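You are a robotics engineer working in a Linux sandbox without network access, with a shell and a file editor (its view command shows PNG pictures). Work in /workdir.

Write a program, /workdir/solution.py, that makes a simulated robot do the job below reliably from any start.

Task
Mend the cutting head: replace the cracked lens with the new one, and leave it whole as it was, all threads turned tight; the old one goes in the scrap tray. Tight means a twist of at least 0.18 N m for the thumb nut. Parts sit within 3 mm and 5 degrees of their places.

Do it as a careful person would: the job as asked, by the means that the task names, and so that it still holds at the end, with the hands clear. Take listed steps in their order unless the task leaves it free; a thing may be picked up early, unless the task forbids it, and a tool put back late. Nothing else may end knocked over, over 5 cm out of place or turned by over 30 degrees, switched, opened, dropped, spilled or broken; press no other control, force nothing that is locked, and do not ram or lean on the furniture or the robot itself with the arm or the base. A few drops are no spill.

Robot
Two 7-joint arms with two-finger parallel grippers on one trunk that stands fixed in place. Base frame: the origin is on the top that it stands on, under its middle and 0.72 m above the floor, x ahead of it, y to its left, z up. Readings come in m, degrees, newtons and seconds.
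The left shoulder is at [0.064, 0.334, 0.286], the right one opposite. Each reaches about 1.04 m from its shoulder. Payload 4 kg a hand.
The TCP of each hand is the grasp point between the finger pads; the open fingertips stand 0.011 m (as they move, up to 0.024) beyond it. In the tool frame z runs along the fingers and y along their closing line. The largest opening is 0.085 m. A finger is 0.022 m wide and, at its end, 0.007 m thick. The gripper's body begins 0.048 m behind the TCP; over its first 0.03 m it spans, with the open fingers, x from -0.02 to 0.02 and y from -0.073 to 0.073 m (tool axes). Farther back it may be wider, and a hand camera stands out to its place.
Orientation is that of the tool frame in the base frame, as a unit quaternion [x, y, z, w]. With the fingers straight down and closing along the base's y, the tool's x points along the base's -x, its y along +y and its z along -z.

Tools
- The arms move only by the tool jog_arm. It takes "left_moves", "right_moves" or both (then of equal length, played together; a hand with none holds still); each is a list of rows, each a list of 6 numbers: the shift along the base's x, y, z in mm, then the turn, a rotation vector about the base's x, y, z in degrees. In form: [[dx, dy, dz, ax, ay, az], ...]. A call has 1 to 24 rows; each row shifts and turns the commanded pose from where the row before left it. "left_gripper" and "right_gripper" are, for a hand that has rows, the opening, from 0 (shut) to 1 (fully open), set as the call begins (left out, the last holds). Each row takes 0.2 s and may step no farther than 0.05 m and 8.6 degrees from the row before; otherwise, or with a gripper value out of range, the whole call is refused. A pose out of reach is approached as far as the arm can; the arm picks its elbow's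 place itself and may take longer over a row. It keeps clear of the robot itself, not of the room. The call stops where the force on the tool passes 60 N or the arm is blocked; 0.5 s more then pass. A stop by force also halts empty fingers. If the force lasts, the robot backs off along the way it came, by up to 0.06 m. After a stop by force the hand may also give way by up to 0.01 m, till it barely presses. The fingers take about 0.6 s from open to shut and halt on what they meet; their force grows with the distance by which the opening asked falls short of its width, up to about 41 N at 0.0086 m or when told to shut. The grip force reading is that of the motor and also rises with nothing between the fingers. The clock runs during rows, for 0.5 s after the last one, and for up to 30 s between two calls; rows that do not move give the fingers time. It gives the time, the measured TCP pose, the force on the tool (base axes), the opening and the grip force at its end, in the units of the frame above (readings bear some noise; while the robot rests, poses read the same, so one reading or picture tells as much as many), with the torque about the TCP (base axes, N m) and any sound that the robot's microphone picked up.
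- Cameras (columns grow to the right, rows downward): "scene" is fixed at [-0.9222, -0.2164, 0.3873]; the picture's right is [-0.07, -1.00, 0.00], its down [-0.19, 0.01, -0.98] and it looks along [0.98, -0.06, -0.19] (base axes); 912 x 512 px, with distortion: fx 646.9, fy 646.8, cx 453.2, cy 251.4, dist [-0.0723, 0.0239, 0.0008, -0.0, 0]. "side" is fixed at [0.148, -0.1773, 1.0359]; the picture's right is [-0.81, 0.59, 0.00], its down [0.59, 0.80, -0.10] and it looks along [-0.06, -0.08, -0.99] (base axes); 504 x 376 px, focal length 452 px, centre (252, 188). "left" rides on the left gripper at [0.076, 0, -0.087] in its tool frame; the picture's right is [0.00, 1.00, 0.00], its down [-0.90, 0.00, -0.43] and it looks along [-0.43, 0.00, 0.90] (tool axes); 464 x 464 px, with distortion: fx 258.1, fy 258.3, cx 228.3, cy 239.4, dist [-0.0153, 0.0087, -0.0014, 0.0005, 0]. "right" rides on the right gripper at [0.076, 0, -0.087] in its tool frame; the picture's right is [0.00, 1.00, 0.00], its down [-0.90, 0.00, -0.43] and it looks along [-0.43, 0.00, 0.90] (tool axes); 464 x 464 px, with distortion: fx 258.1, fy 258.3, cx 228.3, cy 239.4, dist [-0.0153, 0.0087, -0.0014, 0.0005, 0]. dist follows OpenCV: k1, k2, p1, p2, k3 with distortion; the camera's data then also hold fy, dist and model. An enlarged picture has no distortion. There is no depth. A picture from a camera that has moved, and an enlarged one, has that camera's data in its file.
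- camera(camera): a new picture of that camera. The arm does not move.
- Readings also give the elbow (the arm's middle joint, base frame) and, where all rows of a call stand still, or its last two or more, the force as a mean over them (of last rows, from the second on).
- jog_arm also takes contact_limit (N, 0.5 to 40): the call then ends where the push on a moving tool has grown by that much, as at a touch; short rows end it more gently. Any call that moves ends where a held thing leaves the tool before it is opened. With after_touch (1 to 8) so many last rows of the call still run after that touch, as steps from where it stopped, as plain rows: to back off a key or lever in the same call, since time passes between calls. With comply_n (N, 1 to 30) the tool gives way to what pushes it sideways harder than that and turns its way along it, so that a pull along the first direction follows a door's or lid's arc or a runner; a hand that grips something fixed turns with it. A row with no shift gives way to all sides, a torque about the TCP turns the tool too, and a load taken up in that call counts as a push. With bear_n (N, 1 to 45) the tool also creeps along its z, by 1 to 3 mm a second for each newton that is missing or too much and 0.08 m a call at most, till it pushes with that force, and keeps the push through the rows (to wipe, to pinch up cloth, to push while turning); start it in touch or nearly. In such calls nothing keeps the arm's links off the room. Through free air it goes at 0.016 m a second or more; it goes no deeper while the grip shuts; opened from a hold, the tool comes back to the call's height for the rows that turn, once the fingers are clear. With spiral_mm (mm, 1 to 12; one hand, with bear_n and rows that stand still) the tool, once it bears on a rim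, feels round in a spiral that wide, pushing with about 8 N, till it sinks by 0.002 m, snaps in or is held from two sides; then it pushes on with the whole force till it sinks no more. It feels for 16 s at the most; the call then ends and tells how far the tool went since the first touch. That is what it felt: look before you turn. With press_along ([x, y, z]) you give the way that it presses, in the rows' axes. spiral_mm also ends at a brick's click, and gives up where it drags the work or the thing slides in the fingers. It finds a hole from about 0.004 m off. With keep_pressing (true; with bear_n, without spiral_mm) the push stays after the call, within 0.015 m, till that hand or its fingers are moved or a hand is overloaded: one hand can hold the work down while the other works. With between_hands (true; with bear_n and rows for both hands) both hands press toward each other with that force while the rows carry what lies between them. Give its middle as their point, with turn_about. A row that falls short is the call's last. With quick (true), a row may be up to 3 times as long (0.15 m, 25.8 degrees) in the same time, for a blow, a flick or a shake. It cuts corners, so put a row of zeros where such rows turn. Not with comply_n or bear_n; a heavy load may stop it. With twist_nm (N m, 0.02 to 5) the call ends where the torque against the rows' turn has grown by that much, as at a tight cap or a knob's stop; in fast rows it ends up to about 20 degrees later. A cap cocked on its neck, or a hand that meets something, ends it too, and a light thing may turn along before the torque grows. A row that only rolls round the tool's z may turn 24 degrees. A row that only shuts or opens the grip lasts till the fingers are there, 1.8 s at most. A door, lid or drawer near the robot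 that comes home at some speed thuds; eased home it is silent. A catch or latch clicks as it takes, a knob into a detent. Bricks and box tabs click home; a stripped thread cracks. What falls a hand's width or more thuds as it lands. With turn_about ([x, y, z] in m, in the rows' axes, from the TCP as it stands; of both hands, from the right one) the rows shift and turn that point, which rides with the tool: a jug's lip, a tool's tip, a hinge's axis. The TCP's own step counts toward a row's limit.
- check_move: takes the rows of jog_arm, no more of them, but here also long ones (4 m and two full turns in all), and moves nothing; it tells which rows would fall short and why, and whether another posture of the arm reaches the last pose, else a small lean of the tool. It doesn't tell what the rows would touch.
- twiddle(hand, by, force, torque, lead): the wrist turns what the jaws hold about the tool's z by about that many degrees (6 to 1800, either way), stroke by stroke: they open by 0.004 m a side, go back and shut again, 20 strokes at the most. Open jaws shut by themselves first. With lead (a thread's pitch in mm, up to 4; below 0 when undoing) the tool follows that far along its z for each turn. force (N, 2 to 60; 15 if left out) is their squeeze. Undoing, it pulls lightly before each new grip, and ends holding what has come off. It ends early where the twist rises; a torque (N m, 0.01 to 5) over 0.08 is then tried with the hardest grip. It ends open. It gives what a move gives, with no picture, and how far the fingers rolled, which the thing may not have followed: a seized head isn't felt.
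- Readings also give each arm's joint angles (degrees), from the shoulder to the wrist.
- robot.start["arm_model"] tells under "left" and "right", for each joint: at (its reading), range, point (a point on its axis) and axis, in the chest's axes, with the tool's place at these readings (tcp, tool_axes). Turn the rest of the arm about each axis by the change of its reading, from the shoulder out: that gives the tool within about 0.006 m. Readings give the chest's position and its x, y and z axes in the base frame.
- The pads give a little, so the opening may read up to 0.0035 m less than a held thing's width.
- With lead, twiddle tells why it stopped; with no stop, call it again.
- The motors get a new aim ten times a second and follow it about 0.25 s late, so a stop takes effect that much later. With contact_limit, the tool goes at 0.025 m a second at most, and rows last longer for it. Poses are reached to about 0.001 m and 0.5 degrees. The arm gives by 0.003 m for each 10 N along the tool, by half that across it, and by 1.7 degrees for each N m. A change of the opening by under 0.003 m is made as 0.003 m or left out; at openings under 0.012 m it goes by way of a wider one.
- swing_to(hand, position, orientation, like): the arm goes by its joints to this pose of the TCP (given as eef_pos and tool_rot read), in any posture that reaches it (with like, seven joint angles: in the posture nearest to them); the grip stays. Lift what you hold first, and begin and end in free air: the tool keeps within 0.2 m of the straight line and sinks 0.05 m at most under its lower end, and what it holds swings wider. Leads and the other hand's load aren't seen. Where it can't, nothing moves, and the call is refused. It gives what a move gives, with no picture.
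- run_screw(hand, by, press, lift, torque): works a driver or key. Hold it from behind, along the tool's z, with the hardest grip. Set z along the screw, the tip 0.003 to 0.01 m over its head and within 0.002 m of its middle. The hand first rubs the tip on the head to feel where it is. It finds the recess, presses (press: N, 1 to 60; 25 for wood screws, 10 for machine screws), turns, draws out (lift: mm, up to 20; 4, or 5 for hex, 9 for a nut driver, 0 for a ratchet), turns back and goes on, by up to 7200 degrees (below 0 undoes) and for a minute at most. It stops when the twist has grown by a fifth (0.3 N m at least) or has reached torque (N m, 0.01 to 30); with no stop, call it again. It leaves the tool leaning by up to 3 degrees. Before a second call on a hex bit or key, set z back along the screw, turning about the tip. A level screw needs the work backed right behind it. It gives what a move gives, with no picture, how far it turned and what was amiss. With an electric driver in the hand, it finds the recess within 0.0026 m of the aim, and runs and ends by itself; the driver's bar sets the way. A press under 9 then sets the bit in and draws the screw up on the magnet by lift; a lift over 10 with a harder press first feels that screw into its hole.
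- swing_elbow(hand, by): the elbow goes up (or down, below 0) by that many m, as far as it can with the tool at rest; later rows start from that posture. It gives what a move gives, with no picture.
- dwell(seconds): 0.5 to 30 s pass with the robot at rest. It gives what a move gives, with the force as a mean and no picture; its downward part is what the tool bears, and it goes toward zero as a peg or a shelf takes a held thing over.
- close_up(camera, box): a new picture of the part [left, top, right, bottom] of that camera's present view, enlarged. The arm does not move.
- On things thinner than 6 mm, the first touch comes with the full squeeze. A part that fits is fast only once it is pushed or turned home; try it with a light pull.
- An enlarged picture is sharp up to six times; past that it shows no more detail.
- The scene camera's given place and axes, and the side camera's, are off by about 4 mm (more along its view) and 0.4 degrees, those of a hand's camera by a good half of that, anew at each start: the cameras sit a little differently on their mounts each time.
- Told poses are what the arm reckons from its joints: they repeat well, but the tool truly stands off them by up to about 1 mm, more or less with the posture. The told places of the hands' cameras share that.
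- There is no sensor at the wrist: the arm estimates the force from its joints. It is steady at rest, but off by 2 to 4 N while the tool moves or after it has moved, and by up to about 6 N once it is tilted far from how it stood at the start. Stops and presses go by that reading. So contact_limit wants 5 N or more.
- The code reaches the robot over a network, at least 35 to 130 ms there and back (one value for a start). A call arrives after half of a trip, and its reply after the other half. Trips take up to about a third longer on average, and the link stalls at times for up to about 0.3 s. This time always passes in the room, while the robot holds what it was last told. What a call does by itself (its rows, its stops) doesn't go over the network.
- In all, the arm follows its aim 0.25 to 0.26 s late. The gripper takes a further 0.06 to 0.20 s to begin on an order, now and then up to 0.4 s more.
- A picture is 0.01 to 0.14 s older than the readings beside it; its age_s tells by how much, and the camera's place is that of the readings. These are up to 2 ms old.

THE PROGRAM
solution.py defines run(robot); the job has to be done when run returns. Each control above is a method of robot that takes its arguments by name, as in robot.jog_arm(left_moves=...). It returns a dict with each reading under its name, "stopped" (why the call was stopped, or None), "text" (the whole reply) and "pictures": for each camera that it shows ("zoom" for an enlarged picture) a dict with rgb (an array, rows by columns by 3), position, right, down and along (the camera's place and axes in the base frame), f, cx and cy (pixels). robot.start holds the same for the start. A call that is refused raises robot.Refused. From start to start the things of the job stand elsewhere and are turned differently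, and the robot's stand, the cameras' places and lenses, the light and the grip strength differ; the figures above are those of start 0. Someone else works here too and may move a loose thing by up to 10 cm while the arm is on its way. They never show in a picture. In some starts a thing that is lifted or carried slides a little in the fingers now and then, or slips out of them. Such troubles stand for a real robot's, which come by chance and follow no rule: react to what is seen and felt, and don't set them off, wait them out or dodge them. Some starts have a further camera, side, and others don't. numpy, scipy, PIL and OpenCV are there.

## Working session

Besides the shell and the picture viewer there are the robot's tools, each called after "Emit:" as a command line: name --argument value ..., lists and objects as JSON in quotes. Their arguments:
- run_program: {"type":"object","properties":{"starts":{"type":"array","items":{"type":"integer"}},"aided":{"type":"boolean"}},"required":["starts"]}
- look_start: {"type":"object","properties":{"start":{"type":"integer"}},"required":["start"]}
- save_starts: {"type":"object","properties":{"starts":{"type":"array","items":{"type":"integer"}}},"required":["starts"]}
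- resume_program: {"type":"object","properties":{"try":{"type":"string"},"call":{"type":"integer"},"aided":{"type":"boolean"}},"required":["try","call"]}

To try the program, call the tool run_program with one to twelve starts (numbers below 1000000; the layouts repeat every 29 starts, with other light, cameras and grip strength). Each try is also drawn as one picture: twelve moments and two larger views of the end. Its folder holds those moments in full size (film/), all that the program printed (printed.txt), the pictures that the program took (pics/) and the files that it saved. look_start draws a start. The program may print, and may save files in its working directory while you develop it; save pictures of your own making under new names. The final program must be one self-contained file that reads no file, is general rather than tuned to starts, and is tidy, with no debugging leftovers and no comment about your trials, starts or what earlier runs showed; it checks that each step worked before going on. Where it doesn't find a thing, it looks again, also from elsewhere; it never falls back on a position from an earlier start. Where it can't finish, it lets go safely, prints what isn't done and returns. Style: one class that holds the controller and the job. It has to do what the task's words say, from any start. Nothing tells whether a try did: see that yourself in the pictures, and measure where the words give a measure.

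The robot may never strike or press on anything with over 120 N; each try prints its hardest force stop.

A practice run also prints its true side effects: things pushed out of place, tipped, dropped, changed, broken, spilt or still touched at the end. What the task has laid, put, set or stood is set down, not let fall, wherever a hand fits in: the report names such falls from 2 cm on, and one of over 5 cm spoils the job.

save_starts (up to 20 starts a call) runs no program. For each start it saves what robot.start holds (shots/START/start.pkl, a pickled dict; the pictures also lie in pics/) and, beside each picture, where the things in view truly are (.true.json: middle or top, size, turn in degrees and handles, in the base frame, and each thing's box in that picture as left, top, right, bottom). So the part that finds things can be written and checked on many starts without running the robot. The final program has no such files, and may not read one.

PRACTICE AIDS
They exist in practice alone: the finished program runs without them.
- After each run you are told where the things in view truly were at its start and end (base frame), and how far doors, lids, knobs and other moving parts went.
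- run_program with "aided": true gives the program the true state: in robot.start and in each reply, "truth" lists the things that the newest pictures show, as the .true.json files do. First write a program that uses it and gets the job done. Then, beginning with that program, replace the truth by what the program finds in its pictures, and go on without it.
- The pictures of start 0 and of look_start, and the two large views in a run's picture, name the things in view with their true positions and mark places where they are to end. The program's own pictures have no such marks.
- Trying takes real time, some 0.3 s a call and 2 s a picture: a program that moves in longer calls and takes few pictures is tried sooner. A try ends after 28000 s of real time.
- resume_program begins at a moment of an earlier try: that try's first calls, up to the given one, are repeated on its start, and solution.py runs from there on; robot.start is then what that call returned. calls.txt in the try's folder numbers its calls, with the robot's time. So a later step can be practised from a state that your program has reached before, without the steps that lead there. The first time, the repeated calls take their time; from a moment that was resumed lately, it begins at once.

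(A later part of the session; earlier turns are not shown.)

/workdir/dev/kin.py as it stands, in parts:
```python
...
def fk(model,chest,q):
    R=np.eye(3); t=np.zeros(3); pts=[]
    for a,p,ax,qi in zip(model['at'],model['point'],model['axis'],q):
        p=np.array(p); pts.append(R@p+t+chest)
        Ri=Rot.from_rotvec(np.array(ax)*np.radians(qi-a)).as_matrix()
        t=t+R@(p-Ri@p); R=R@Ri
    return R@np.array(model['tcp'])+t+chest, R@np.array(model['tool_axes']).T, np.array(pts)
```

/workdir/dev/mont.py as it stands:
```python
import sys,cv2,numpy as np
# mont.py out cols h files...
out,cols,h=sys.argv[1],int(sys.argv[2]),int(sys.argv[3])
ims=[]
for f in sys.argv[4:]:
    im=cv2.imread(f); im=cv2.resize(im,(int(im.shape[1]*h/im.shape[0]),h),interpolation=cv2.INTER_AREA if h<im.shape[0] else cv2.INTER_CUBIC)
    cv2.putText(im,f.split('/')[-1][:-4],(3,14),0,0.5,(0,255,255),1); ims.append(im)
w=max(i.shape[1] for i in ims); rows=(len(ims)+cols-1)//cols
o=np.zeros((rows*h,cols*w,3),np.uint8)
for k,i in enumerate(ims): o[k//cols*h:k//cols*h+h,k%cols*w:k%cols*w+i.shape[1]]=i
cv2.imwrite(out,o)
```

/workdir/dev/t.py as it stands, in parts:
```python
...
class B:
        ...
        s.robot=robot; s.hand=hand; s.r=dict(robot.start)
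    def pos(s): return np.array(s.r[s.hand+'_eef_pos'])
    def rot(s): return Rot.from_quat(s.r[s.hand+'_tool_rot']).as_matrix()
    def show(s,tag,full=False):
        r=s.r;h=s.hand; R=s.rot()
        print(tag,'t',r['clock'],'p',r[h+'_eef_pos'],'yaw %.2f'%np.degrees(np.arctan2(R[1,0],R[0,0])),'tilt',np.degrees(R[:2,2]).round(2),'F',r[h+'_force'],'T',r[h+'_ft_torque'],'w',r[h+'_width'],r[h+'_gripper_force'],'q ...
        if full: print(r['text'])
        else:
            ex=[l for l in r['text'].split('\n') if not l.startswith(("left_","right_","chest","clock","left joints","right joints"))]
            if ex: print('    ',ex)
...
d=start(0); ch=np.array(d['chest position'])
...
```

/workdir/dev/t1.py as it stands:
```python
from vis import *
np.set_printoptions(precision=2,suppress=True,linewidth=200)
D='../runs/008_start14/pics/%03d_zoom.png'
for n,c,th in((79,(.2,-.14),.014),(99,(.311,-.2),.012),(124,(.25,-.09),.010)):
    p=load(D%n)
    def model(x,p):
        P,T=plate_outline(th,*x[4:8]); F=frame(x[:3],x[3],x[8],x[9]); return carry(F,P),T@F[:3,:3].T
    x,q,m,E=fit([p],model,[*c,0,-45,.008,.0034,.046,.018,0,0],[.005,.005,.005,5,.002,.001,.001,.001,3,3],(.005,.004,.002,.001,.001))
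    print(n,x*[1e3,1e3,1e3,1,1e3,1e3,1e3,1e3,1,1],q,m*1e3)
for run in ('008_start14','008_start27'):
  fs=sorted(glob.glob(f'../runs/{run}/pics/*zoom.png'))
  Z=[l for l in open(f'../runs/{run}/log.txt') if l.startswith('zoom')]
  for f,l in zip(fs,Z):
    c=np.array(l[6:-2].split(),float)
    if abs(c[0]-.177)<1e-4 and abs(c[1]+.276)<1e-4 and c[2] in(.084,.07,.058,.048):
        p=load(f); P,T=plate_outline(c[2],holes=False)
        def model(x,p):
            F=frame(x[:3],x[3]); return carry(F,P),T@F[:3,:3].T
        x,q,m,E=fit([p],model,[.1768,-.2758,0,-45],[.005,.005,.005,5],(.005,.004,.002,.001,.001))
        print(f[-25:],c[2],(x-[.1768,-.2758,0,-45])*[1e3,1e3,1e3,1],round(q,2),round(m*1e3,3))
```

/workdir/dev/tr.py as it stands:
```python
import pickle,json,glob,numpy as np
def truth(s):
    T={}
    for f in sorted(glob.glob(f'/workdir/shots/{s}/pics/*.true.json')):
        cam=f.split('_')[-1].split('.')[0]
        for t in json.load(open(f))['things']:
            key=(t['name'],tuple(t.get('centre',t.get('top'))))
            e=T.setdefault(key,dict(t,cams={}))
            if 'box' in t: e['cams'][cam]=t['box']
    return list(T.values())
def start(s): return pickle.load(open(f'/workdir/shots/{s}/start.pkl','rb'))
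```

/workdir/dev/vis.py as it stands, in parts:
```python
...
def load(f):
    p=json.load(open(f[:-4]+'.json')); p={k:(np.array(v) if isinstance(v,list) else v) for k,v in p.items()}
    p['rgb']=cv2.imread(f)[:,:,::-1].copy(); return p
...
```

View /workdir/dev/a.png

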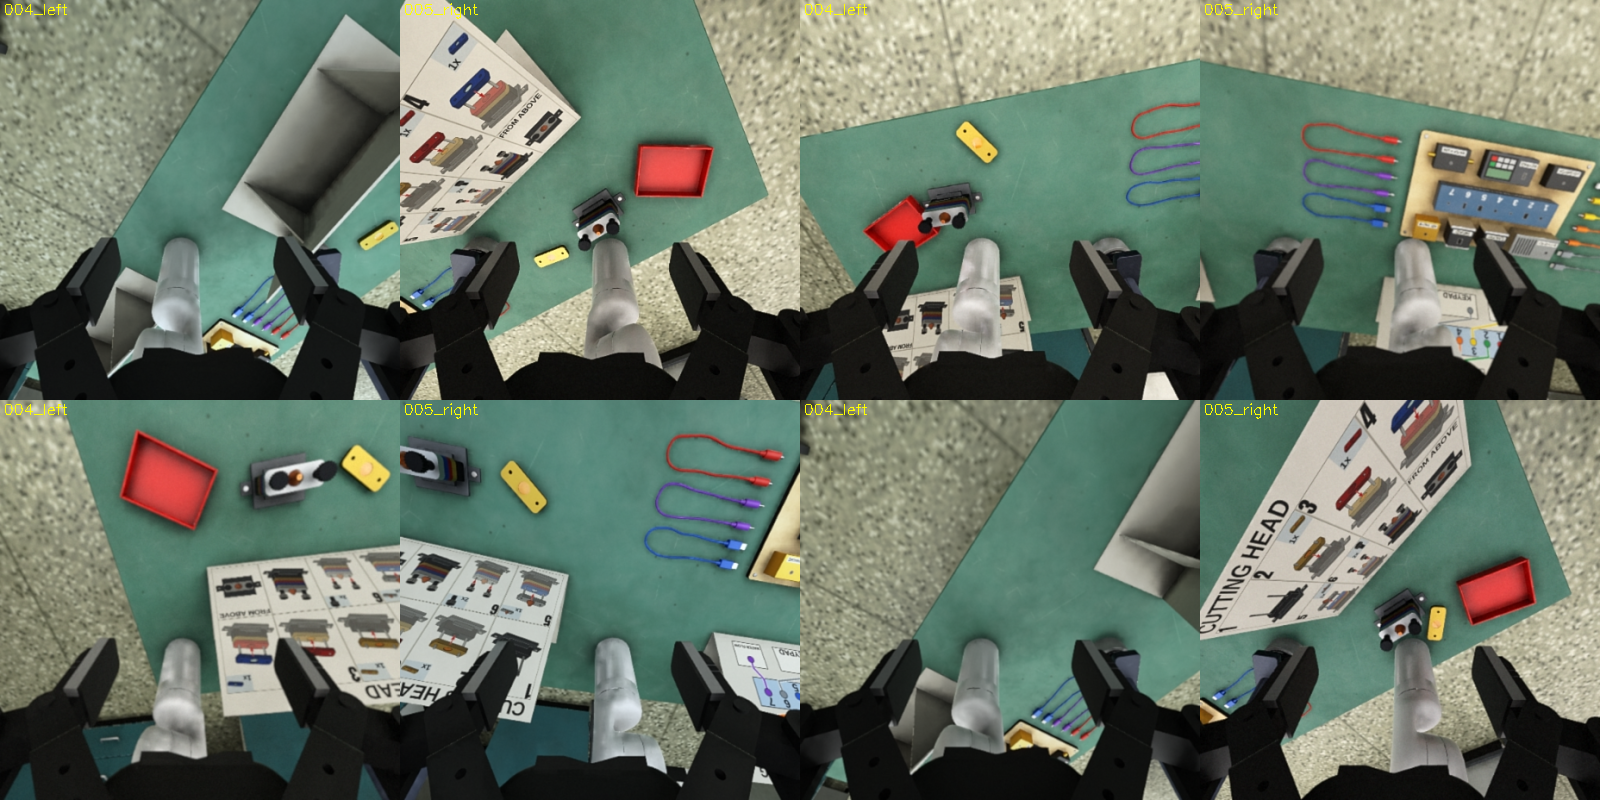

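```bash
cd /workdir; ls runs/008_start14/pics | grep png | tr '\n' ' '; python3 dev/mont.py dev/a.png 9 200 $(ls runs/008_start14/pics/*zoom.png); cd dev; python3 t1.py; grep -v "^ *T " ../runs/008_start14/log.txt | sed -n 1,14p | cut -c1-260
```

```text
000_left.png 000_right.png 000_scene.png 000_side.png 004_left.png 006_zoom.png 008_zoom.png 011_zoom.png 013_zoom.png 022_zoom.png 024_zoom.png 026_zoom.png 032_zoom.png 034_left.png 036_zoom.png 049_zoom.png 051_zoom.png 053_zoom.png 058_zoom.png 060_left.png 062_zoom.png 066_zoom.png 068_zoom.png 070_zoom.png 071_zoom.png 079_zoom.png 081_left.png 083_zoom.png 087_zoom.png 089_zoom.png 091_zoom.png 092_zoom.png 099_zoom.png 101_left.png 103_zoom.png 111_zoom.png 113_zoom.png 116_zoom.png 117_zoom.png 124_zoom.png 126_left.png 128_zoom.png 136_zoom.png 138_zoom.png 140_zoom.png 141_zoom.png 148_zoom.png 152_zoom.png 161_zoom.png 168_zoom.png 171_zoom.png 184_zoom.png 187_zoom.png 190_zoom.png 198_zoom.png 203_zoom.png 206_zoom.png 215_zoom.png 219_zoom.png 221_zoom.png 224_left.png 227_left.png 230_left.png 237_zoom.png 241_zoom.png 243_zoom.png 246_left.png 248_left.png 79 [ 199.74 -139.35    3.82  -45.43    8.28    3.31   46.11   18.11   -0.13    0.18] 1.0 0.020462356181053593
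99 [ 309.5  -198.45    3.78  -45.32    8.29    3.32   46.08   18.06   -0.31    0.08] 1.0 0.021558173130242955
124 [249.01 -88.56   3.48 -45.3    8.4    3.31  46.1   18.09  -0.21   0.06] 1.0 0.024425263577076636
start14/pics/006_zoom.png 0.084 [-1.46  1.09  4.16 -0.22] 0.78 0.028
start14/pics/008_zoom.png 0.084 [-0.88  0.26  3.94 -0.24] 0.7 0.054
start14/pics/011_zoom.png 0.084 [-1.   -0.57  3.71 -0.27] 0.72 0.07
start14/pics/062_zoom.png 0.084 [-0.96  0.82  3.84 -0.25] 1.0 0.047
start14/pics/066_zoom.png 0.084 [-0.99  0.96  3.85 -0.35] 0.78 0.077
start14/pics/083_zoom.png 0.07 [-1.03  0.51  4.37 -0.27] 0.99 0.073
start14/pics/087_zoom.png 0.07 [-1.33  1.    3.48 -0.21] 0.79 0.049
start14/pics/103_zoom.png 0.058 [-1.72  0.39  3.32 -0.28] 0.97 0.037
start14/pics/111_zoom.png 0.058 [-0.82  1.17  3.56 -0.33] 0.79 0.065
start14/pics/128_zoom.png 0.048 [-1.01  0.44  4.42 -0.34] 0.97 0.062
start14/pics/136_zoom.png 0.048 [-0.9   1.14  3.63 -0.39] 0.8 0.07
start27/pics/006_zoom.png 0.084 [ 0.1   2.23 -0.67 -0.22] 0.8 0.057
start27/pics/008_zoom.png 0.084 [-1.48  0.57  0.5  -0.25] 0.7 0.086
start27/pics/011_zoom.png 0.084 [-1.35 -0.49 -0.41 -0.35] 0.75 0.075
start27/pics/062_zoom.png 0.084 [-0.33  1.58  0.11 -0.23] 1.0 0.042
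start27/pics/066_zoom.png 0.084 [ 0.18  1.88 -0.48 -0.27] 0.79 0.056
start27/pics/083_zoom.png 0.07 [-0.43  1.57  0.17 -0.25] 0.97 0.055
start27/pics/087_zoom.png 0.07 [-0.05  1.77 -0.77 -0.24] 0.8 0.081
start27/pics/103_zoom.png 0.058 [-0.84  1.64 -0.47 -0.31] 0.97 0.036
start27/pics/107_zoom.png 0.058 [-0.05  2.21 -1.11 -0.18] 0.76 0.083
start27/pics/124_zoom.png 0.048 [-0.07  1.99 -0.42 -0.36] 0.97 0.052
start27/pics/132_zoom.png 0.048 [-0.09  1.52 -0.36 -0.03] 0.79 0.05
[array([ 0.25, -0.21]), array([ 0.31, -0.28]), array([ 0.2 , -0.14]), array([ 0.31, -0.2 ]), array([ 0.25, -0.09])]
go [ 0.25 -0.15  0.36] t 8.0 p [0.2499, -0.1496, 0.36] yaw -69.64 tilt [0.16 0.03] F [0.0, 0.7, 0.1] T [-0.22, 0.03, -0.07] w 0.0405 0.1 q [84.9, 30.1, 32.4, 59.6, -15.5, 94.2, 12.4] stop None
go [ 0.1909 -0.2617  0.17  ] t 10.2 p [0.1911, -0.2625, 0.1703] yaw -45.65 tilt [ 0. -0.] F [-0.9, 0.0, 1.4] T [-0.23, -0.02, -0.06] w 0.0405 0.0 q [92.2, 49.1, 33.6, 61.5, -25.5, 76.0, -16.5] stop None
zoom [ 0.177 -0.276  0.084]
go [ 0.1909 -0.2617  0.17  ] t 12.6 p [0.1908, -0.2615, 0.17] yaw 25.29 tilt [-0.14  0.09] F [-0.3, -0.5, -0.7] T [-0.4, 0.0, 0.13] w 0.0405 0.0 q [97.5, 52.1, 47.6, 62.1, -36.4, 79.5, -81.2] stop None
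zoom [ 0.177 -0.276  0.084]
go [ 0.1909 -0.2617  0.17  ] t 14.9 p [0.1913, -0.2616, 0.1708] yaw 90.16 tilt [0.24 0.08] F [-0.6, 0.3, -0.9] T [-0.23, -0.04, 0.07] w 0.0405 0.0 q [102.0, 56.3, 61.3, 62.3, -46.8, 84.4, -140.9] stop None
zoom [ 0.177 -0.276  0.084]
go [ 0.2008 -0.2998  0.16  ] t 18.3 p [0.2011, -0.2994, 0.1595] yaw -20.39 tilt [0.04 0.23] F [-0.2, 0.2, -1.0] T [-0.2, 0.03, -0.08] w 0.0405 0.1 q [91.1, 56.5, 39.3, 49.6, -32.1, 82.5, -41.6] stop None
zoom [ 0.201 -0.3    0.11 ]
go [ 0.2008 -0.2998  0.131 ] t 19.5 p [0.2004, -0.2994, 0.1304] yaw -19.81 tilt [-0.4  -0.28] F [0.2, 0.8, 0.4] T [-0.32, 0.02, -0.09] w 0.0405 0.1 q [91.4, 57.5, 38.4, 53.3, -32.9, 77.9, -41.0] stop None
twiddle{'hand': 'left', 'by': -1800, 'lead': -1.0} t 94.9 p [0.2002, -0.3001, 0.1328] yaw 100.55 tilt [-0.04 -0.41] F [-0.4, -0.2, -0.5] T [-0.14, -0.2, -0.21] w 0.0384 0.1 q [89.7, 56.4, 32.8, 52.9, -27.7, 76.6, -163.8] stop None
     ['fingers rolled: -840.0', 'strokes: 6']
twiddle{'hand': 'left', 'by': -1800, 'lead': -1.0} t 163.7 p [0.1997, -0.2991, 0.1343] yaw 100.71 tilt [0.63 0.22] F [-1.3, 0.8, -0.1] T [-0.24, -0.36, -0.11] w 0.0381 0.1 q [87.6, 55.7, 26.4, 52.1, -21.6, 76.3, -167.2] stop None
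```

View /workdir/dev/a.png

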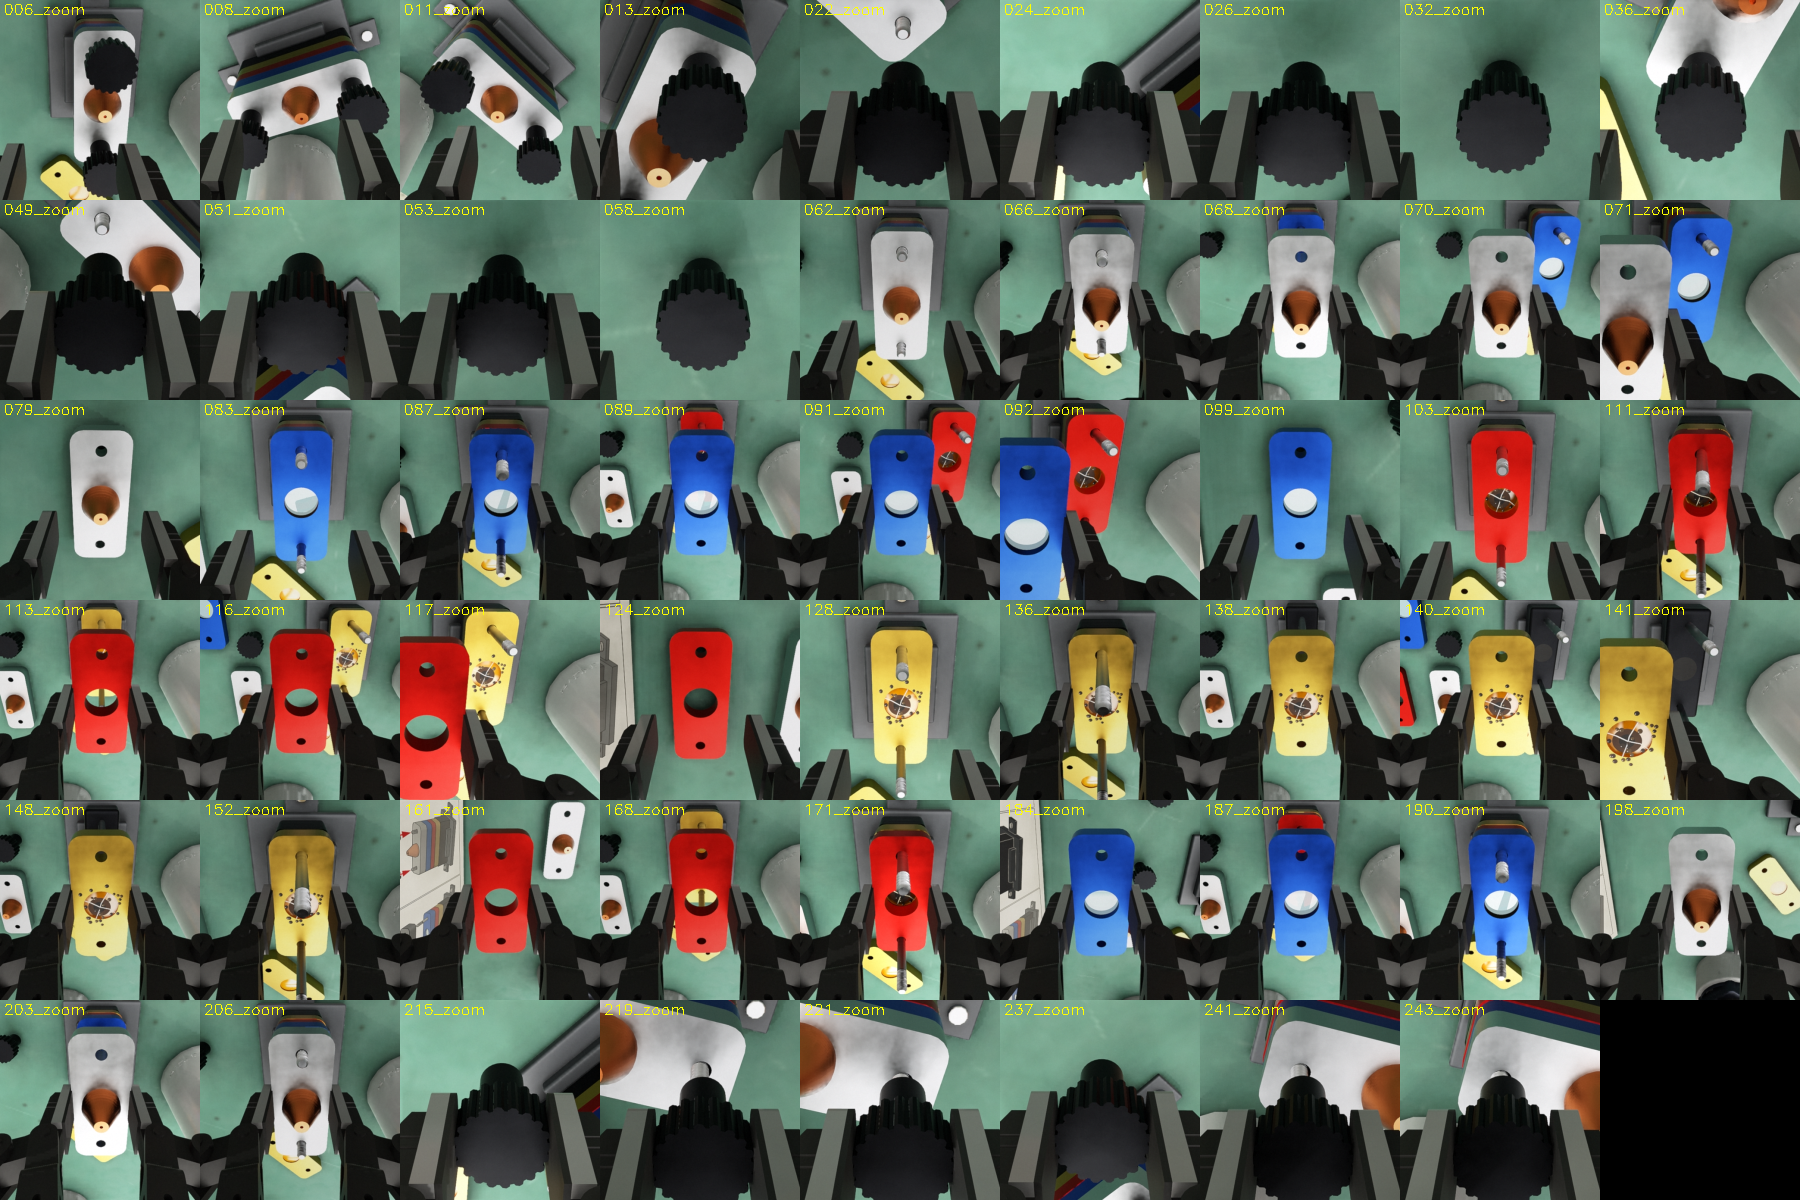

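```bash
cd /workdir/dev; cat > t2.py <<'E'
from vis import *
np.set_printoptions(precision=2,suppress=True,linewidth=200)
for f in sorted(glob.glob('../runs/010_*/pics/00[45]_*.png'))+sorted(glob.glob('../shots/*/pics/000_right.png')):
    p=load(f); rgb=p['rgb'].astype(np.float32)/255
    h,s,v=cv2.split(cv2.cvtColor(cv2.GaussianBlur(rgb,(0,0),0.7),cv2.COLOR_RGB2HSV))
    m=(h>120)&(h<185)&(s>0.15)&(v>0.2)
    print(f[-30:],m.mean().round(2),(np.median(rgb[m],0)*255).round(),np.percentile(h[m],[2,50,98]).round(),np.percentile(s[m],[2,50,98]),np.percentile(v[m],[2,50,98]))
E
python3 t2.py; grep -h "twist\|torque" ../runs/009_start9/log.txt | head -8 | cut -c1-300; sed -n '/^def run/,$p' ../runs/009_start9/solution.py; sed -n '/^def run/,$p' ../runs/008_start14/solution.py | head -30
```

```text
/010_start29/pics/004_left.png 0.25 [ 85. 129. 115.] [151. 161. 165.] [0.22 0.34 0.39] [0.34 0.5  0.68]
010_start29/pics/005_right.png 0.33 [ 97. 137. 116.] [138. 147. 151.] [0.22 0.29 0.35] [0.32 0.54 0.63]
/010_start30/pics/004_left.png 0.41 [ 96. 139. 118.] [141. 149. 178.] [0.25 0.31 0.46] [0.29 0.54 0.62]
010_start30/pics/005_right.png 0.33 [ 85. 124. 104.] [135. 147. 178.] [0.23 0.32 0.46] [0.26 0.49 0.57]
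/010_start32/pics/004_left.png 0.28 [100. 140. 118.] [138. 147. 152.] [0.23 0.29 0.35] [0.33 0.55 0.65]
010_start32/pics/005_right.png 0.33 [ 78. 114.  96.] [140. 150. 154.] [0.24 0.32 0.36] [0.29 0.45 0.52]
/010_start33/pics/004_left.png 0.37 [ 83. 118. 100.] [140. 148. 177.] [0.25 0.3  0.45] [0.25 0.46 0.5 ]
010_start33/pics/005_right.png 0.35 [ 98. 147. 124.] [139. 152. 180.] [0.24 0.33 0.46] [0.32 0.58 0.68]
/010_start37/pics/004_left.png 0.33 [ 82. 125. 106.] [146. 154. 182.] [0.24 0.33 0.5 ] [0.24 0.49 0.57]
010_start37/pics/005_right.png 0.48 [ 83. 130. 117.] [157. 163. 178.] [0.29 0.36 0.42] [0.28 0.51 0.57]
/010_start39/pics/004_left.png 0.25 [ 84. 117.  98.] [135. 144. 149.] [0.22 0.29 0.35] [0.3  0.46 0.58]
010_start39/pics/005_right.png 0.3 [107. 158. 135.] [141. 152. 155.] [0.22 0.32 0.37] [0.38 0.62 0.72]
/010_start40/pics/004_left.png 0.25 [ 86. 120. 100.] [133. 144. 149.] [0.22 0.29 0.35] [0.29 0.47 0.58]
010_start40/pics/005_right.png 0.31 [ 91. 129. 106.] [133. 144. 148.] [0.23 0.29 0.34] [0.32 0.5  0.59]
/010_start41/pics/004_left.png 0.32 [101. 147. 124.] [140. 149. 153.] [0.24 0.32 0.36] [0.37 0.58 0.68]
010_start41/pics/005_right.png 0.27 [ 98. 148. 125.] [143. 153. 156.] [0.22 0.33 0.37] [0.34 0.58 0.66]
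/010_start46/pics/004_left.png 0.32 [ 84. 126. 110.] [149. 157. 160.] [0.25 0.33 0.39] [0.32 0.49 0.59]
010_start46/pics/005_right.png 0.29 [ 80. 118. 103.] [146. 155. 159.] [0.22 0.32 0.37] [0.29 0.46 0.56]
/010_start49/pics/004_left.png 0.38 [ 78. 120. 103.] [146. 155. 181.] [0.25 0.35 0.51] [0.25 0.47 0.53]
010_start49/pics/005_right.png 0.35 [ 73. 118. 102.] [143. 157. 182.] [0.24 0.38 0.53] [0.25 0.46 0.54]
/010_start53/pics/004_left.png 0.29 [ 78. 120. 103.] [147. 156. 160.] [0.24 0.35 0.4 ] [0.28 0.47 0.57]
010_start53/pics/005_right.png 0.28 [ 82. 121. 103.] [141. 151. 155.] [0.23 0.32 0.37] [0.3  0.48 0.56]
/010_start57/pics/004_left.png 0.39 [ 71. 116. 100.] [151. 159. 180.] [0.27 0.38 0.44] [0.25 0.46 0.5 ]
010_start57/pics/005_right.png 0.34 [ 81. 127. 107.] [138. 155. 182.] [0.22 0.36 0.51] [0.29 0.5  0.57]
../shots/0/pics/000_right.png 0.24 [ 78. 120. 102.] [146. 153. 184.] [0.29 0.34 0.5 ] [0.23 0.47 0.51]
../shots/1/pics/000_right.png 0.37 [ 77. 113.  94.] [141. 148. 151.] [0.26 0.32 0.36] [0.32 0.44 0.5 ]
../shots/10/pics/000_right.png 0.34 [104. 146. 122.] [137. 145. 177.] [0.24 0.29 0.45] [0.32 0.57 0.66]
../shots/11/pics/000_right.png 0.33 [ 80. 124. 107.] [150. 158. 184.] [0.28 0.35 0.52] [0.26 0.49 0.55]
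../shots/12/pics/000_right.png 0.24 [ 78. 121. 105.] [151. 159. 184.] [0.24 0.36 0.51] [0.26 0.47 0.55]
../shots/13/pics/000_right.png 0.22 [ 73. 107.  89.] [139. 148. 180.] [0.24 0.31 0.47] [0.25 0.42 0.48]
../shots/14/pics/000_right.png 0.32 [ 79. 116.  97.] [140. 149. 180.] [0.25 0.31 0.47] [0.23 0.46 0.52]
../shots/15/pics/000_right.png 0.31 [ 92. 135. 115.] [144. 151. 182.] [0.26 0.31 0.48] [0.27 0.53 0.59]
../shots/16/pics/000_right.png 0.27 [ 80. 122. 104.] [146. 155. 184.] [0.27 0.33 0.49] [0.25 0.48 0.54]
../shots/17/pics/000_right.png 0.2 [50. 76. 62.] [141. 147. 180.] [0.3  0.34 0.51] [0.2  0.3  0.33]
../shots/18/pics/000_right.png 0.27 [ 73. 114. 100.] [151. 160. 184.] [0.26 0.35 0.51] [0.25 0.45 0.5 ]
../shots/19/pics/000_right.png 0.31 [ 74. 112.  92.] [143. 149. 181.] [0.28 0.34 0.49] [0.23 0.44 0.51]
../shots/2/pics/000_right.png 0.28 [ 79. 126. 117.] [164. 168. 170.] [0.27 0.37 0.42] [0.32 0.5  0.56]
../shots/20/pics/000_right.png 0.39 [ 66. 102.  87.] [149. 154. 158.] [0.29 0.36 0.39] [0.28 0.4  0.47]
../shots/21/pics/000_right.png 0.36 [ 76. 116. 100.] [150. 156. 183.] [0.27 0.35 0.5 ] [0.26 0.45 0.52]
../shots/22/pics/000_right.png 0.28 [ 83. 121.  99.] [137. 145. 177.] [0.26 0.3  0.46] [0.26 0.48 0.53]
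../shots/23/pics/000_right.png 0.23 [ 69. 104.  86.] [144. 151. 181.] [0.28 0.34 0.48] [0.22 0.41 0.48]
../shots/24/pics/000_right.png 0.27 [ 84. 122. 103.] [138. 148. 183.] [0.25 0.32 0.48] [0.25 0.48 0.57]
../shots/25/pics/000_right.png 0.35 [ 81. 130. 114.] [156. 161. 184.] [0.32 0.37 0.51] [0.26 0.51 0.56]
../shots/26/pics/000_right.png 0.31 [ 76. 117.  99.] [147. 154. 182.] [0.26 0.35 0.49] [0.24 0.46 0.52]
../shots/27/pics/000_right.png 0.28 [ 81. 120. 100.] [139. 148. 180.] [0.27 0.32 0.48] [0.24 0.47 0.51]
../shots/28/pics/000_right.png 0.41 [107. 155. 134.] [147. 153. 156.] [0.25 0.31 0.35] [0.48 0.61 0.68]
../shots/3/pics/000_right.png 0.29 [ 80. 125. 111.] [155. 162. 184.] [0.31 0.36 0.52] [0.25 0.49 0.53]
../shots/4/pics/000_right.png 0.37 [ 90. 134. 109.] [141. 146. 150.] [0.27 0.33 0.37] [0.34 0.53 0.58]
../shots/5/pics/000_right.png 0.36 [ 93. 144. 125.] [152. 158. 161.] [0.28 0.35 0.38] [0.33 0.56 0.62]
../shots/6/pics/000_right.png 0.24 [ 79. 119. 102.] [147. 155. 184.] [0.25 0.33 0.52] [0.22 0.47 0.54]
../shots/7/pics/000_right.png 0.32 [ 87. 124. 102.] [137. 145. 179.] [0.25 0.3  0.46] [0.26 0.49 0.55]
../shots/8/pics/000_right.png 0.53 [ 93. 133. 108.] [136. 142. 146.] [0.25 0.3  0.34] [0.33 0.52 0.58]
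../shots/9/pics/000_right.png 0.36 [ 90. 134. 112.] [143. 150. 152.] [0.28 0.33 0.36] [0.31 0.53 0.57]
air twist .2 152.3:-0.10 dt3.0
air twist .1 145.2:-0.11 dt1.0['stopped in row 2 (right hand): the torque grew by the amount asked; the commanded pose i
def run(robot):
    sys.stdout=open('log.txt','w',buffering=1)
    b=B(robot,'right')
    N=[0.22,0.036]
    def yaw(): return np.degrees(np.arctan2(b.rot()[1,0],b.rot()[0,0]))
    def nut():
        t=[t for t in b.pic()['truth'] if t['name']=='thumb nut' and t['centre'][1]<0.07][0]; return t['yaw'],t['foot_top_z'][0]
    def steps(tag,a,n,look=False,rows=1,**k):
        out=[]
        for i in range(n):
            t=b.r['clock']; r=b.jog([[0,0,0,0,0,a/rows]]*rows,**k)
            ex=[l for l in r['text'].split('\n') if not l.startswith(('left','right_','right joints','chest','clock'))]
            out.append('%.1f:%.2f'%(yaw(),r['right_ft_torque'][2])+(' n%d'%nut()[0] if look else '')+(' dt%.1f'%(r['clock']-t) if rows>1 else '')+(str(ex)[:90] if ex else ''))
        print(tag,' | '.join(out))
    b.go([0.3,0.0,0.3],down(100),grip=0.036)
    b.go([*N,0.2],down(60)); 
    steps('air+2',2,12); steps('air-2',-2,12); steps('air-10',-10,10); steps('air+96',96,2,rows=4); steps('air-192',-192,1,rows=8)
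    steps('air twist .2',192,1,rows=8,twist_nm=0.2);steps('air twist .1',-192,1,rows=8,twist_nm=0.1)
    b.go([*N,0.16],down(60)); b.go([*N,0.131],down(60),step=0.01)
    b.jog([[0]*6],grip=0); b.show('shut'); print(nut())
    steps('loosen',2,20,True)
    steps('tighten',-2,45,True)
    b.show('end')
    steps('tighten',-5,10,True)
    b.jog([[0]*6],grip=0.034); b.show('open'); print(nut())
    b.jog([[0]*6],grip=0); b.show('shut'); print(nut())
    steps('loosen',3,20,True)
def run(robot):
    sys.stdout=open('log.txt','w',buffering=1)
    b=B(robot,'left'); M=robot.start['arm_model']; ch=np.array(robot.start['chest position'])
    T={t['name']:t for t in robot.start['truth']}
    C=np.array([0.1768,-0.2758]); u=np.array([1,-1])/2**.5; n=np.array([1,1])/2**.5
    def zoom(P,rad):
        R=b.rot(); l=R.T@(np.array(P)-b.pos())-[0.076,0,-0.087]
        z=l@[-.4315,0,.902]; x=228.3+258*l[1]/z; y=239.4+258*(l@[-.902,0,-.4315])/z; h=258*rad/z
        r=robot.close_up(camera='left',box=[int(x-h),int(y-h),int(x+h),int(y+h)]); print('zoom',np.round(P,3)); b.truth(r); return r
    def find(name):
        return [t for t in b.pic()['truth'] if t['name']==name]
    def fine(p,R):
        for i in range(5):
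            b.go(p,R)
            if np.linalg.norm((b.pos()-p)[:2])<0.0004: break
    def yaw(): return np.degrees(np.arctan2(b.rot()[1,0],b.rot()[0,0]))
    spots=[]
    for k in range(5):
        best=None
        for x in np.arange(0.05,0.4,0.01):
            for y in np.arange(-0.34,0,0.01):
                p=np.array([x,y])
                if np.linalg.norm(p-[.06,.33])>0.69 or np.linalg.norm(p-[.06,-.33])<0.17 or np.linalg.norm(p)<0.14: continue
                if rect_d(p,C,[.14,.075],-45)<0.06: continue
                if any(rect_d(p,T[m]['centre'],T[m]['size'],T[m]['yaw'])<0.06 for m in('leaflet','scrap tray','new lens')): continue
                if any(rect_d(p,s,[.12,.05],-45)<0.02 for s in spots[:2]) or any(rect_d(p,s,[.184,.1],-45)<0.02 for s in spots[2:]): continue
                d=np.linalg.norm(p-C)
                if best is None or d<best[0]: best=(d,p)
        spots.append(best[1])
    print(spots)
```

```bash
cd /workdir/dev; cat > main.py <<'E'
"""Mend the cutting head: take it apart, swap the lens, build it up again and tighten the nuts.

Lengths are in m and angles in degrees. A pose is a 4 x 4 matrix; a state is the same as
(x, y, z, yaw, pitch, roll). A part's frame lies in the middle of its underside. A hand's frame
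lies in its TCP, with z toward the wrist and x toward the camera. An outline is a rounded
rectangle: (half length, half width, corner radius).
"""
import itertools
import re
from types import SimpleNamespace

import cv2
import numpy as np
from scipy.ndimage import distance_transform_edt, gaussian_filter1d
from scipy.optimize import least_squares
from scipy.spatial.distance import cdist
from scipy.spatial.transform import Rotation

# The robot.
SIDE = {'left': 1, 'right': -1}
OTHER = {'left': 'right', 'right': 'left'}
UPPER_ARM, FOREARM, WRIST = 0.4207, 0.3144, 0.3095
FULL_OPENING, OPENING, STROKE_OPENING = 0.085, 0.044, 0.034
FINGERTIP, PAD = 0.0235, 0.016
CAMERA = np.array([0.076, 0.0, 0.087])
STATIONS = ((0.34, 0.24, -10), (0.30, 0.21, -85), (0.36, 0.45, 50), (0.52, 0.22, -10), (0.2, 0.66, 120))
STATION_HEIGHT = 0.40
FOLDED = np.array([0, -25, 110, 90, 23, 82, 0])

# The things.
PLATE = (0.04608, 0.01808, 0.0083)
KNOB, SHANK, HOLE = (0.0128,) * 3, (0.0065,) * 3, (0.0033,) * 3
TRAY, TRAY_INSIDE = (0.075, 0.055, 0.002), (0.067, 0.047, 0.002)
TRAY_FLOOR = 0.004
HEAD_FOOT = (((0.052, 0.039, 0.003), 0.036), ((0.074, 0.014, 0.003), 0.02))
STUD, STUD_TOP, THREAD_TOP, HEAD_TOP = 0.034, 0.094, 0.090, 0.119
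LEAD = 0.001 / 360
TWIST_NEEDED, TWIST_AIM = 0.18, 0.24
OVER_STUDS, OVER_BENCH = 0.110, 0.055

# Colours, once the bench is balanced to BENCH_RGB: ranges of hue, saturation and value.
BENCH_RGB = np.array([0.33, 0.49, 0.42])
COLOURS = {
    'green': ((132, 172), (0.17, 0.6), (0.17, 0.85)),
    'gold': ((36, 64), (0.33, 1), (0.3, 9)),
    'red': ((-18, 12), (0.45, 1), (0.2, 9)),
    'blue': ((200, 238), (0.45, 1), (0.3, 9)),
    'copper': ((10, 38), (0.45, 1), (0.2, 9)),
    'silver': ((-30, 330), (0, 0.17), (0.42, 9)),
    'black': ((-30, 330), (0, 1), (0, 0.3)),
}

# The map of the bench.
CELL, CORNER, CELLS = 0.0025, np.array([-0.3, -0.9]), (480, 720)
COARSE = 4
LEVELS = np.array([0, 0.015, 0.03, 0.05, 0.07, 0.09, 0.12, 0.15, 0.18, 0.21, 0.24, 0.275])


def frame(x=0.0, y=0.0, z=0.0, yaw=0.0, pitch=0.0, roll=0.0):
    """The pose of a state; arrays give a stack of poses."""
    state = np.stack(np.broadcast_arrays(x, y, z, yaw, pitch, roll), -1).astype(float)
    pose = np.zeros(state.shape[:-1] + (4, 4))
    turn = Rotation.from_euler('ZYX', state[..., 3:].reshape(-1, 3), degrees=True)
    pose[..., :3, :3] = turn.as_matrix().reshape(state.shape[:-1] + (3, 3))
    pose[..., :3, 3] = state[..., :3]
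    pose[..., 3, 3] = 1
    return pose


def state_of(pose):
    angles = np.stack([np.arctan2(pose[..., 1, 0], pose[..., 0, 0]),
                       -np.arcsin(np.clip(pose[..., 2, 0], -1, 1)),
                       np.arctan2(pose[..., 2, 1], pose[..., 2, 2])], -1)
    return np.concatenate([pose[..., :3, 3], np.degrees(angles)], -1)


def carry(pose, points):
    return np.asarray(points) @ np.swapaxes(pose[..., :3, :3], -1, -2) + pose[..., None, :3, 3]


def wrap(angle):
    return (angle + 180) % 360 - 180


def combinations(*values):
    """Every combination of the values, as one flat array for each of them."""
    return [axis.ravel() for axis in np.meshgrid(*values, indexing='ij')]


def line(start, end, step, turn):
    """States from just after start up to end, no more than a step and a turn apart."""
    change = end - start
    count = max(1, np.ceil(np.linalg.norm(change[:3]) / step), np.ceil(np.linalg.norm(change[3:]) / turn))
    return start + change * np.arange(1, count + 1)[:, None] / count


def outside(outline, x, y):
    """How far points lie outside an outline; below 0 within it."""
    length, width, radius = outline
    x, y = np.abs(x) - length + radius, np.abs(y) - width + radius
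    return np.hypot(np.maximum(x, 0), np.maximum(y, 0)) + np.minimum(np.maximum(x, y), 0) - radius


def rim(outline, z=0.0, spacing=0.003):
    """Points along an outline, and their outward normals."""
    length, width, radius = outline
    count = max(2, round(1.6 * radius / spacing))
    angles = np.radians((np.arange(4 * count) + 0.5) * 90 / count)
    normals = [np.c_[np.cos(angles), np.sin(angles)]]
    points = [np.sign(normals[0]) * (length - radius, width - radius) + radius * normals[0]]
    for normal in np.array([(1, 0), (-1, 0), (0, 1), (0, -1)]):
        half = (width if normal[0] else length) - radius
        steps = np.linspace(-half, half, round(2 * half / spacing))[:, None]
        points.append(normal * (length, width) + steps * normal[::-1])
        normals.append(normal + 0 * steps)
    points, normals = np.vstack(points), np.vstack(normals)
    return np.c_[points, np.full(len(points), z)], np.c_[normals, np.zeros(len(points))]


def project(picture, points):
    ray = points - picture['position']
    depth = np.maximum(ray @ picture['along'], 1e-3)
    x, y = ray @ picture['right'] / depth, ray @ picture['down'] / depth
    k1, k2, p1, p2, k3 = picture.get('dist', np.zeros(5))
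    x, y = np.clip(x, -2, 2), np.clip(y, -2, 2)
    r = x * x + y * y
    gain = 1 + r * (k1 + r * (k2 + r * k3))
    u = x * gain + 2 * p1 * x * y + p2 * (r + 2 * x * x)
    v = y * gain + 2 * p2 * x * y + p1 * (r + 2 * y * y)
    return np.stack([picture['cx'] + picture['f'] * u, picture['cy'] + picture.get('fy', picture['f']) * v], -1)


def sample(image, pixels, border=cv2.BORDER_CONSTANT):
    pixels = pixels.astype(np.float32)
    return cv2.remap(image, pixels[..., 0], pixels[..., 1], cv2.INTER_LINEAR, borderMode=border)


def look_up(grid, points):
    index = np.clip(np.rint((points[..., :2] - CORNER) / CELL).astype(int), 0, np.array(CELLS) - 1)
    return grid[index[..., 0], index[..., 1]]


def stamp(grid, points, value):
    """Fill the convex hull of the points in a map."""
    corners = np.rint((points[:, :2] - CORNER) / CELL).astype(np.int32)[:, ::-1]
    cv2.fillConvexPoly(grid, cv2.convexHull(np.ascontiguousarray(corners)), float(value))


def widen(grid, margin):
    size = 2 * round(margin / CELL) + 1
    return cv2.dilate(grid, cv2.getStructuringElement(cv2.MORPH_ELLIPSE, (size, size)))


class HeadMender:
    """Controls both arms and does the job."""

    def __init__(self, robot):
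        self.robot = robot
        self.reading = dict(robot.start)
        self.chest = np.array(robot.start['chest position'])
        self.shoulder = {hand: self.chest + robot.start['arm_model'][hand]['point'][1] for hand in SIDE}
        self.aim = {hand: self.measured(hand) for hand in SIDE}
        self.hand = None
        self.folded = {}
        self.rest = {}
        self.held = None
        self.grasp = None
        self.hand_points = self.hand_model()

        self.balance = {}
        self.camera_error = {}
        self.head_measured_by = None
        x, y = np.meshgrid(*(CORNER[i] + CELL * np.arange(CELLS[i]) for i in (0, 1)), indexing='ij')
        self.ground = np.stack([x, y, 0 * x], -1)
        self.relief = np.full(CELLS, LEVELS[-1], np.float32)
        self.bench = np.zeros(CELLS, np.float32)

        self.head = self.thing('cutting head', 'silver', PLATE, 0.084)
        self.tray = self.thing('scrap tray', 'red', TRAY, 0.03)
        self.old_lens = self.thing('cracked lens', 'gold', PLATE, 0.012, frame(z=0.036))
        self.new_lens = self.thing('new lens', 'gold', PLATE, 0.012, frame(z=0.036))
        self.covers = [self.thing('spacer plate', 'red', PLATE, 0.010, frame(z=0.048)),
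                       self.thing('window cell', 'blue', PLATE, 0.012, frame(z=0.058)),
                       self.thing('nozzle block', 'silver', PLATE, 0.014, frame(z=0.070), top=0.033)]
        self.nuts = [self.thing(name, 'black', KNOB, 0.035, frame(x=x, z=0.084))
                     for name, x in (('first thumb nut', STUD), ('second thumb nut', -STUD))]
        self.parts = [self.old_lens, self.new_lens, *self.covers, *self.nuts]
        self.tightened = []

    @staticmethod
    def thing(name, colour, outline, height, seat=None, top=None):
        """A thing's record; its place is 'head', 'bench', 'tray', 'hand' or None while unknown."""
        shell = np.vstack([rim(outline, z, 0.008)[0] for z in (0, top or height)])
        return SimpleNamespace(name=name, colour=colour, outline=outline, height=height, seat=seat,
                               shell=shell, is_nut=outline == KNOB, pose=None, place=None)

    # ---------------------------------------------------------------- the job

    def mend(self):
        try:
            self.survey()
            self.choose_hand()
            for part in (*self.nuts, *self.covers[::-1]):
                self.bring(part, 'bench')
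            self.bring(self.old_lens, 'tray' if self.can_bring(self.old_lens, self.hand, 'tray') else 'bench')
            for part in (self.new_lens, *self.covers, *self.nuts):
                self.bring(part, 'head')
            self.bring(self.old_lens, 'tray')
        except (RuntimeError, self.robot.Refused) as trouble:
            print(f'Stopped: {trouble}.')
        try:
            self.withdraw()
        except (RuntimeError, self.robot.Refused) as trouble:
            print(f'The hand could not withdraw: {trouble}.')
        self.report()

    def report(self):
        undone = [f'the {part.name} is not on the head' for part in self.parts[1:] if part.place != 'head']
        undone += [f'the {nut.name} is not tightened' for nut in self.nuts if nut.name not in self.tightened]
        if self.old_lens.place != 'tray':
            undone.append('the cracked lens is not in the scrap tray')
        print('Not done: ' + '; '.join(undone) + '.' if undone else 'The cutting head is mended.')

    def withdraw(self):
        """Set down whatever is still held and take the hand clear of the work."""
        if self.hand is None:
            return
        if self.held and self.held.place == 'hand':
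            self.put(self.held, 'bench')
        self.grip(OPENING)
        self.travel(self.station(self.hand, 0))

    def survey(self):
        """Look the bench over with both hand cameras, map it and find head, new lens and tray."""
        for height, radius in ((0.02, 1.0), (0.1, 0.59)):
            goals = {}
            for hand, state in self.aim.items():
                out = state[:2] - self.shoulder[hand][:2]
                place = self.shoulder[hand][:2] + out * min(1, radius / np.linalg.norm(out))
                goals[hand] = np.r_[place, np.clip(0.335, state[2], state[2] + height), state[3:]]
            self.move_both(goals)
        wanted = (self.head, self.new_lens, self.tray)
        for number in range(len(STATIONS)):
            if number >= 3 and all(thing.place for thing in wanted):
                break
            self.move_both({hand: state_of(self.station(hand, number)) for hand in SIDE})
            for hand in SIDE:
                self.rest.setdefault(hand, self.reading[hand + '_joint angles'])
                picture = self.look(hand)
                for thing in wanted:
                    if thing.place is None:
                        self.find(thing, picture)
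        self.move_both({hand: state_of(self.station(hand, 0)) for hand in SIDE})
        for thing in wanted:
            if thing.place is None:
                raise RuntimeError(f'the {thing.name} is nowhere to be seen')
        for part in (self.old_lens, *self.covers, *self.nuts):
            part.place, part.pose = 'head', self.head.pose @ part.seat

    def choose_hand(self):
        """Work with the arm that gets at all the seats with the plainest grasps."""
        def awkwardness(hand):
            return sum(next((rank for rank, grasp in enumerate(self.grasps(part))
                             if len(self.seatings(part, hand, grasp))), 99) for part in (self.old_lens, *self.nuts))
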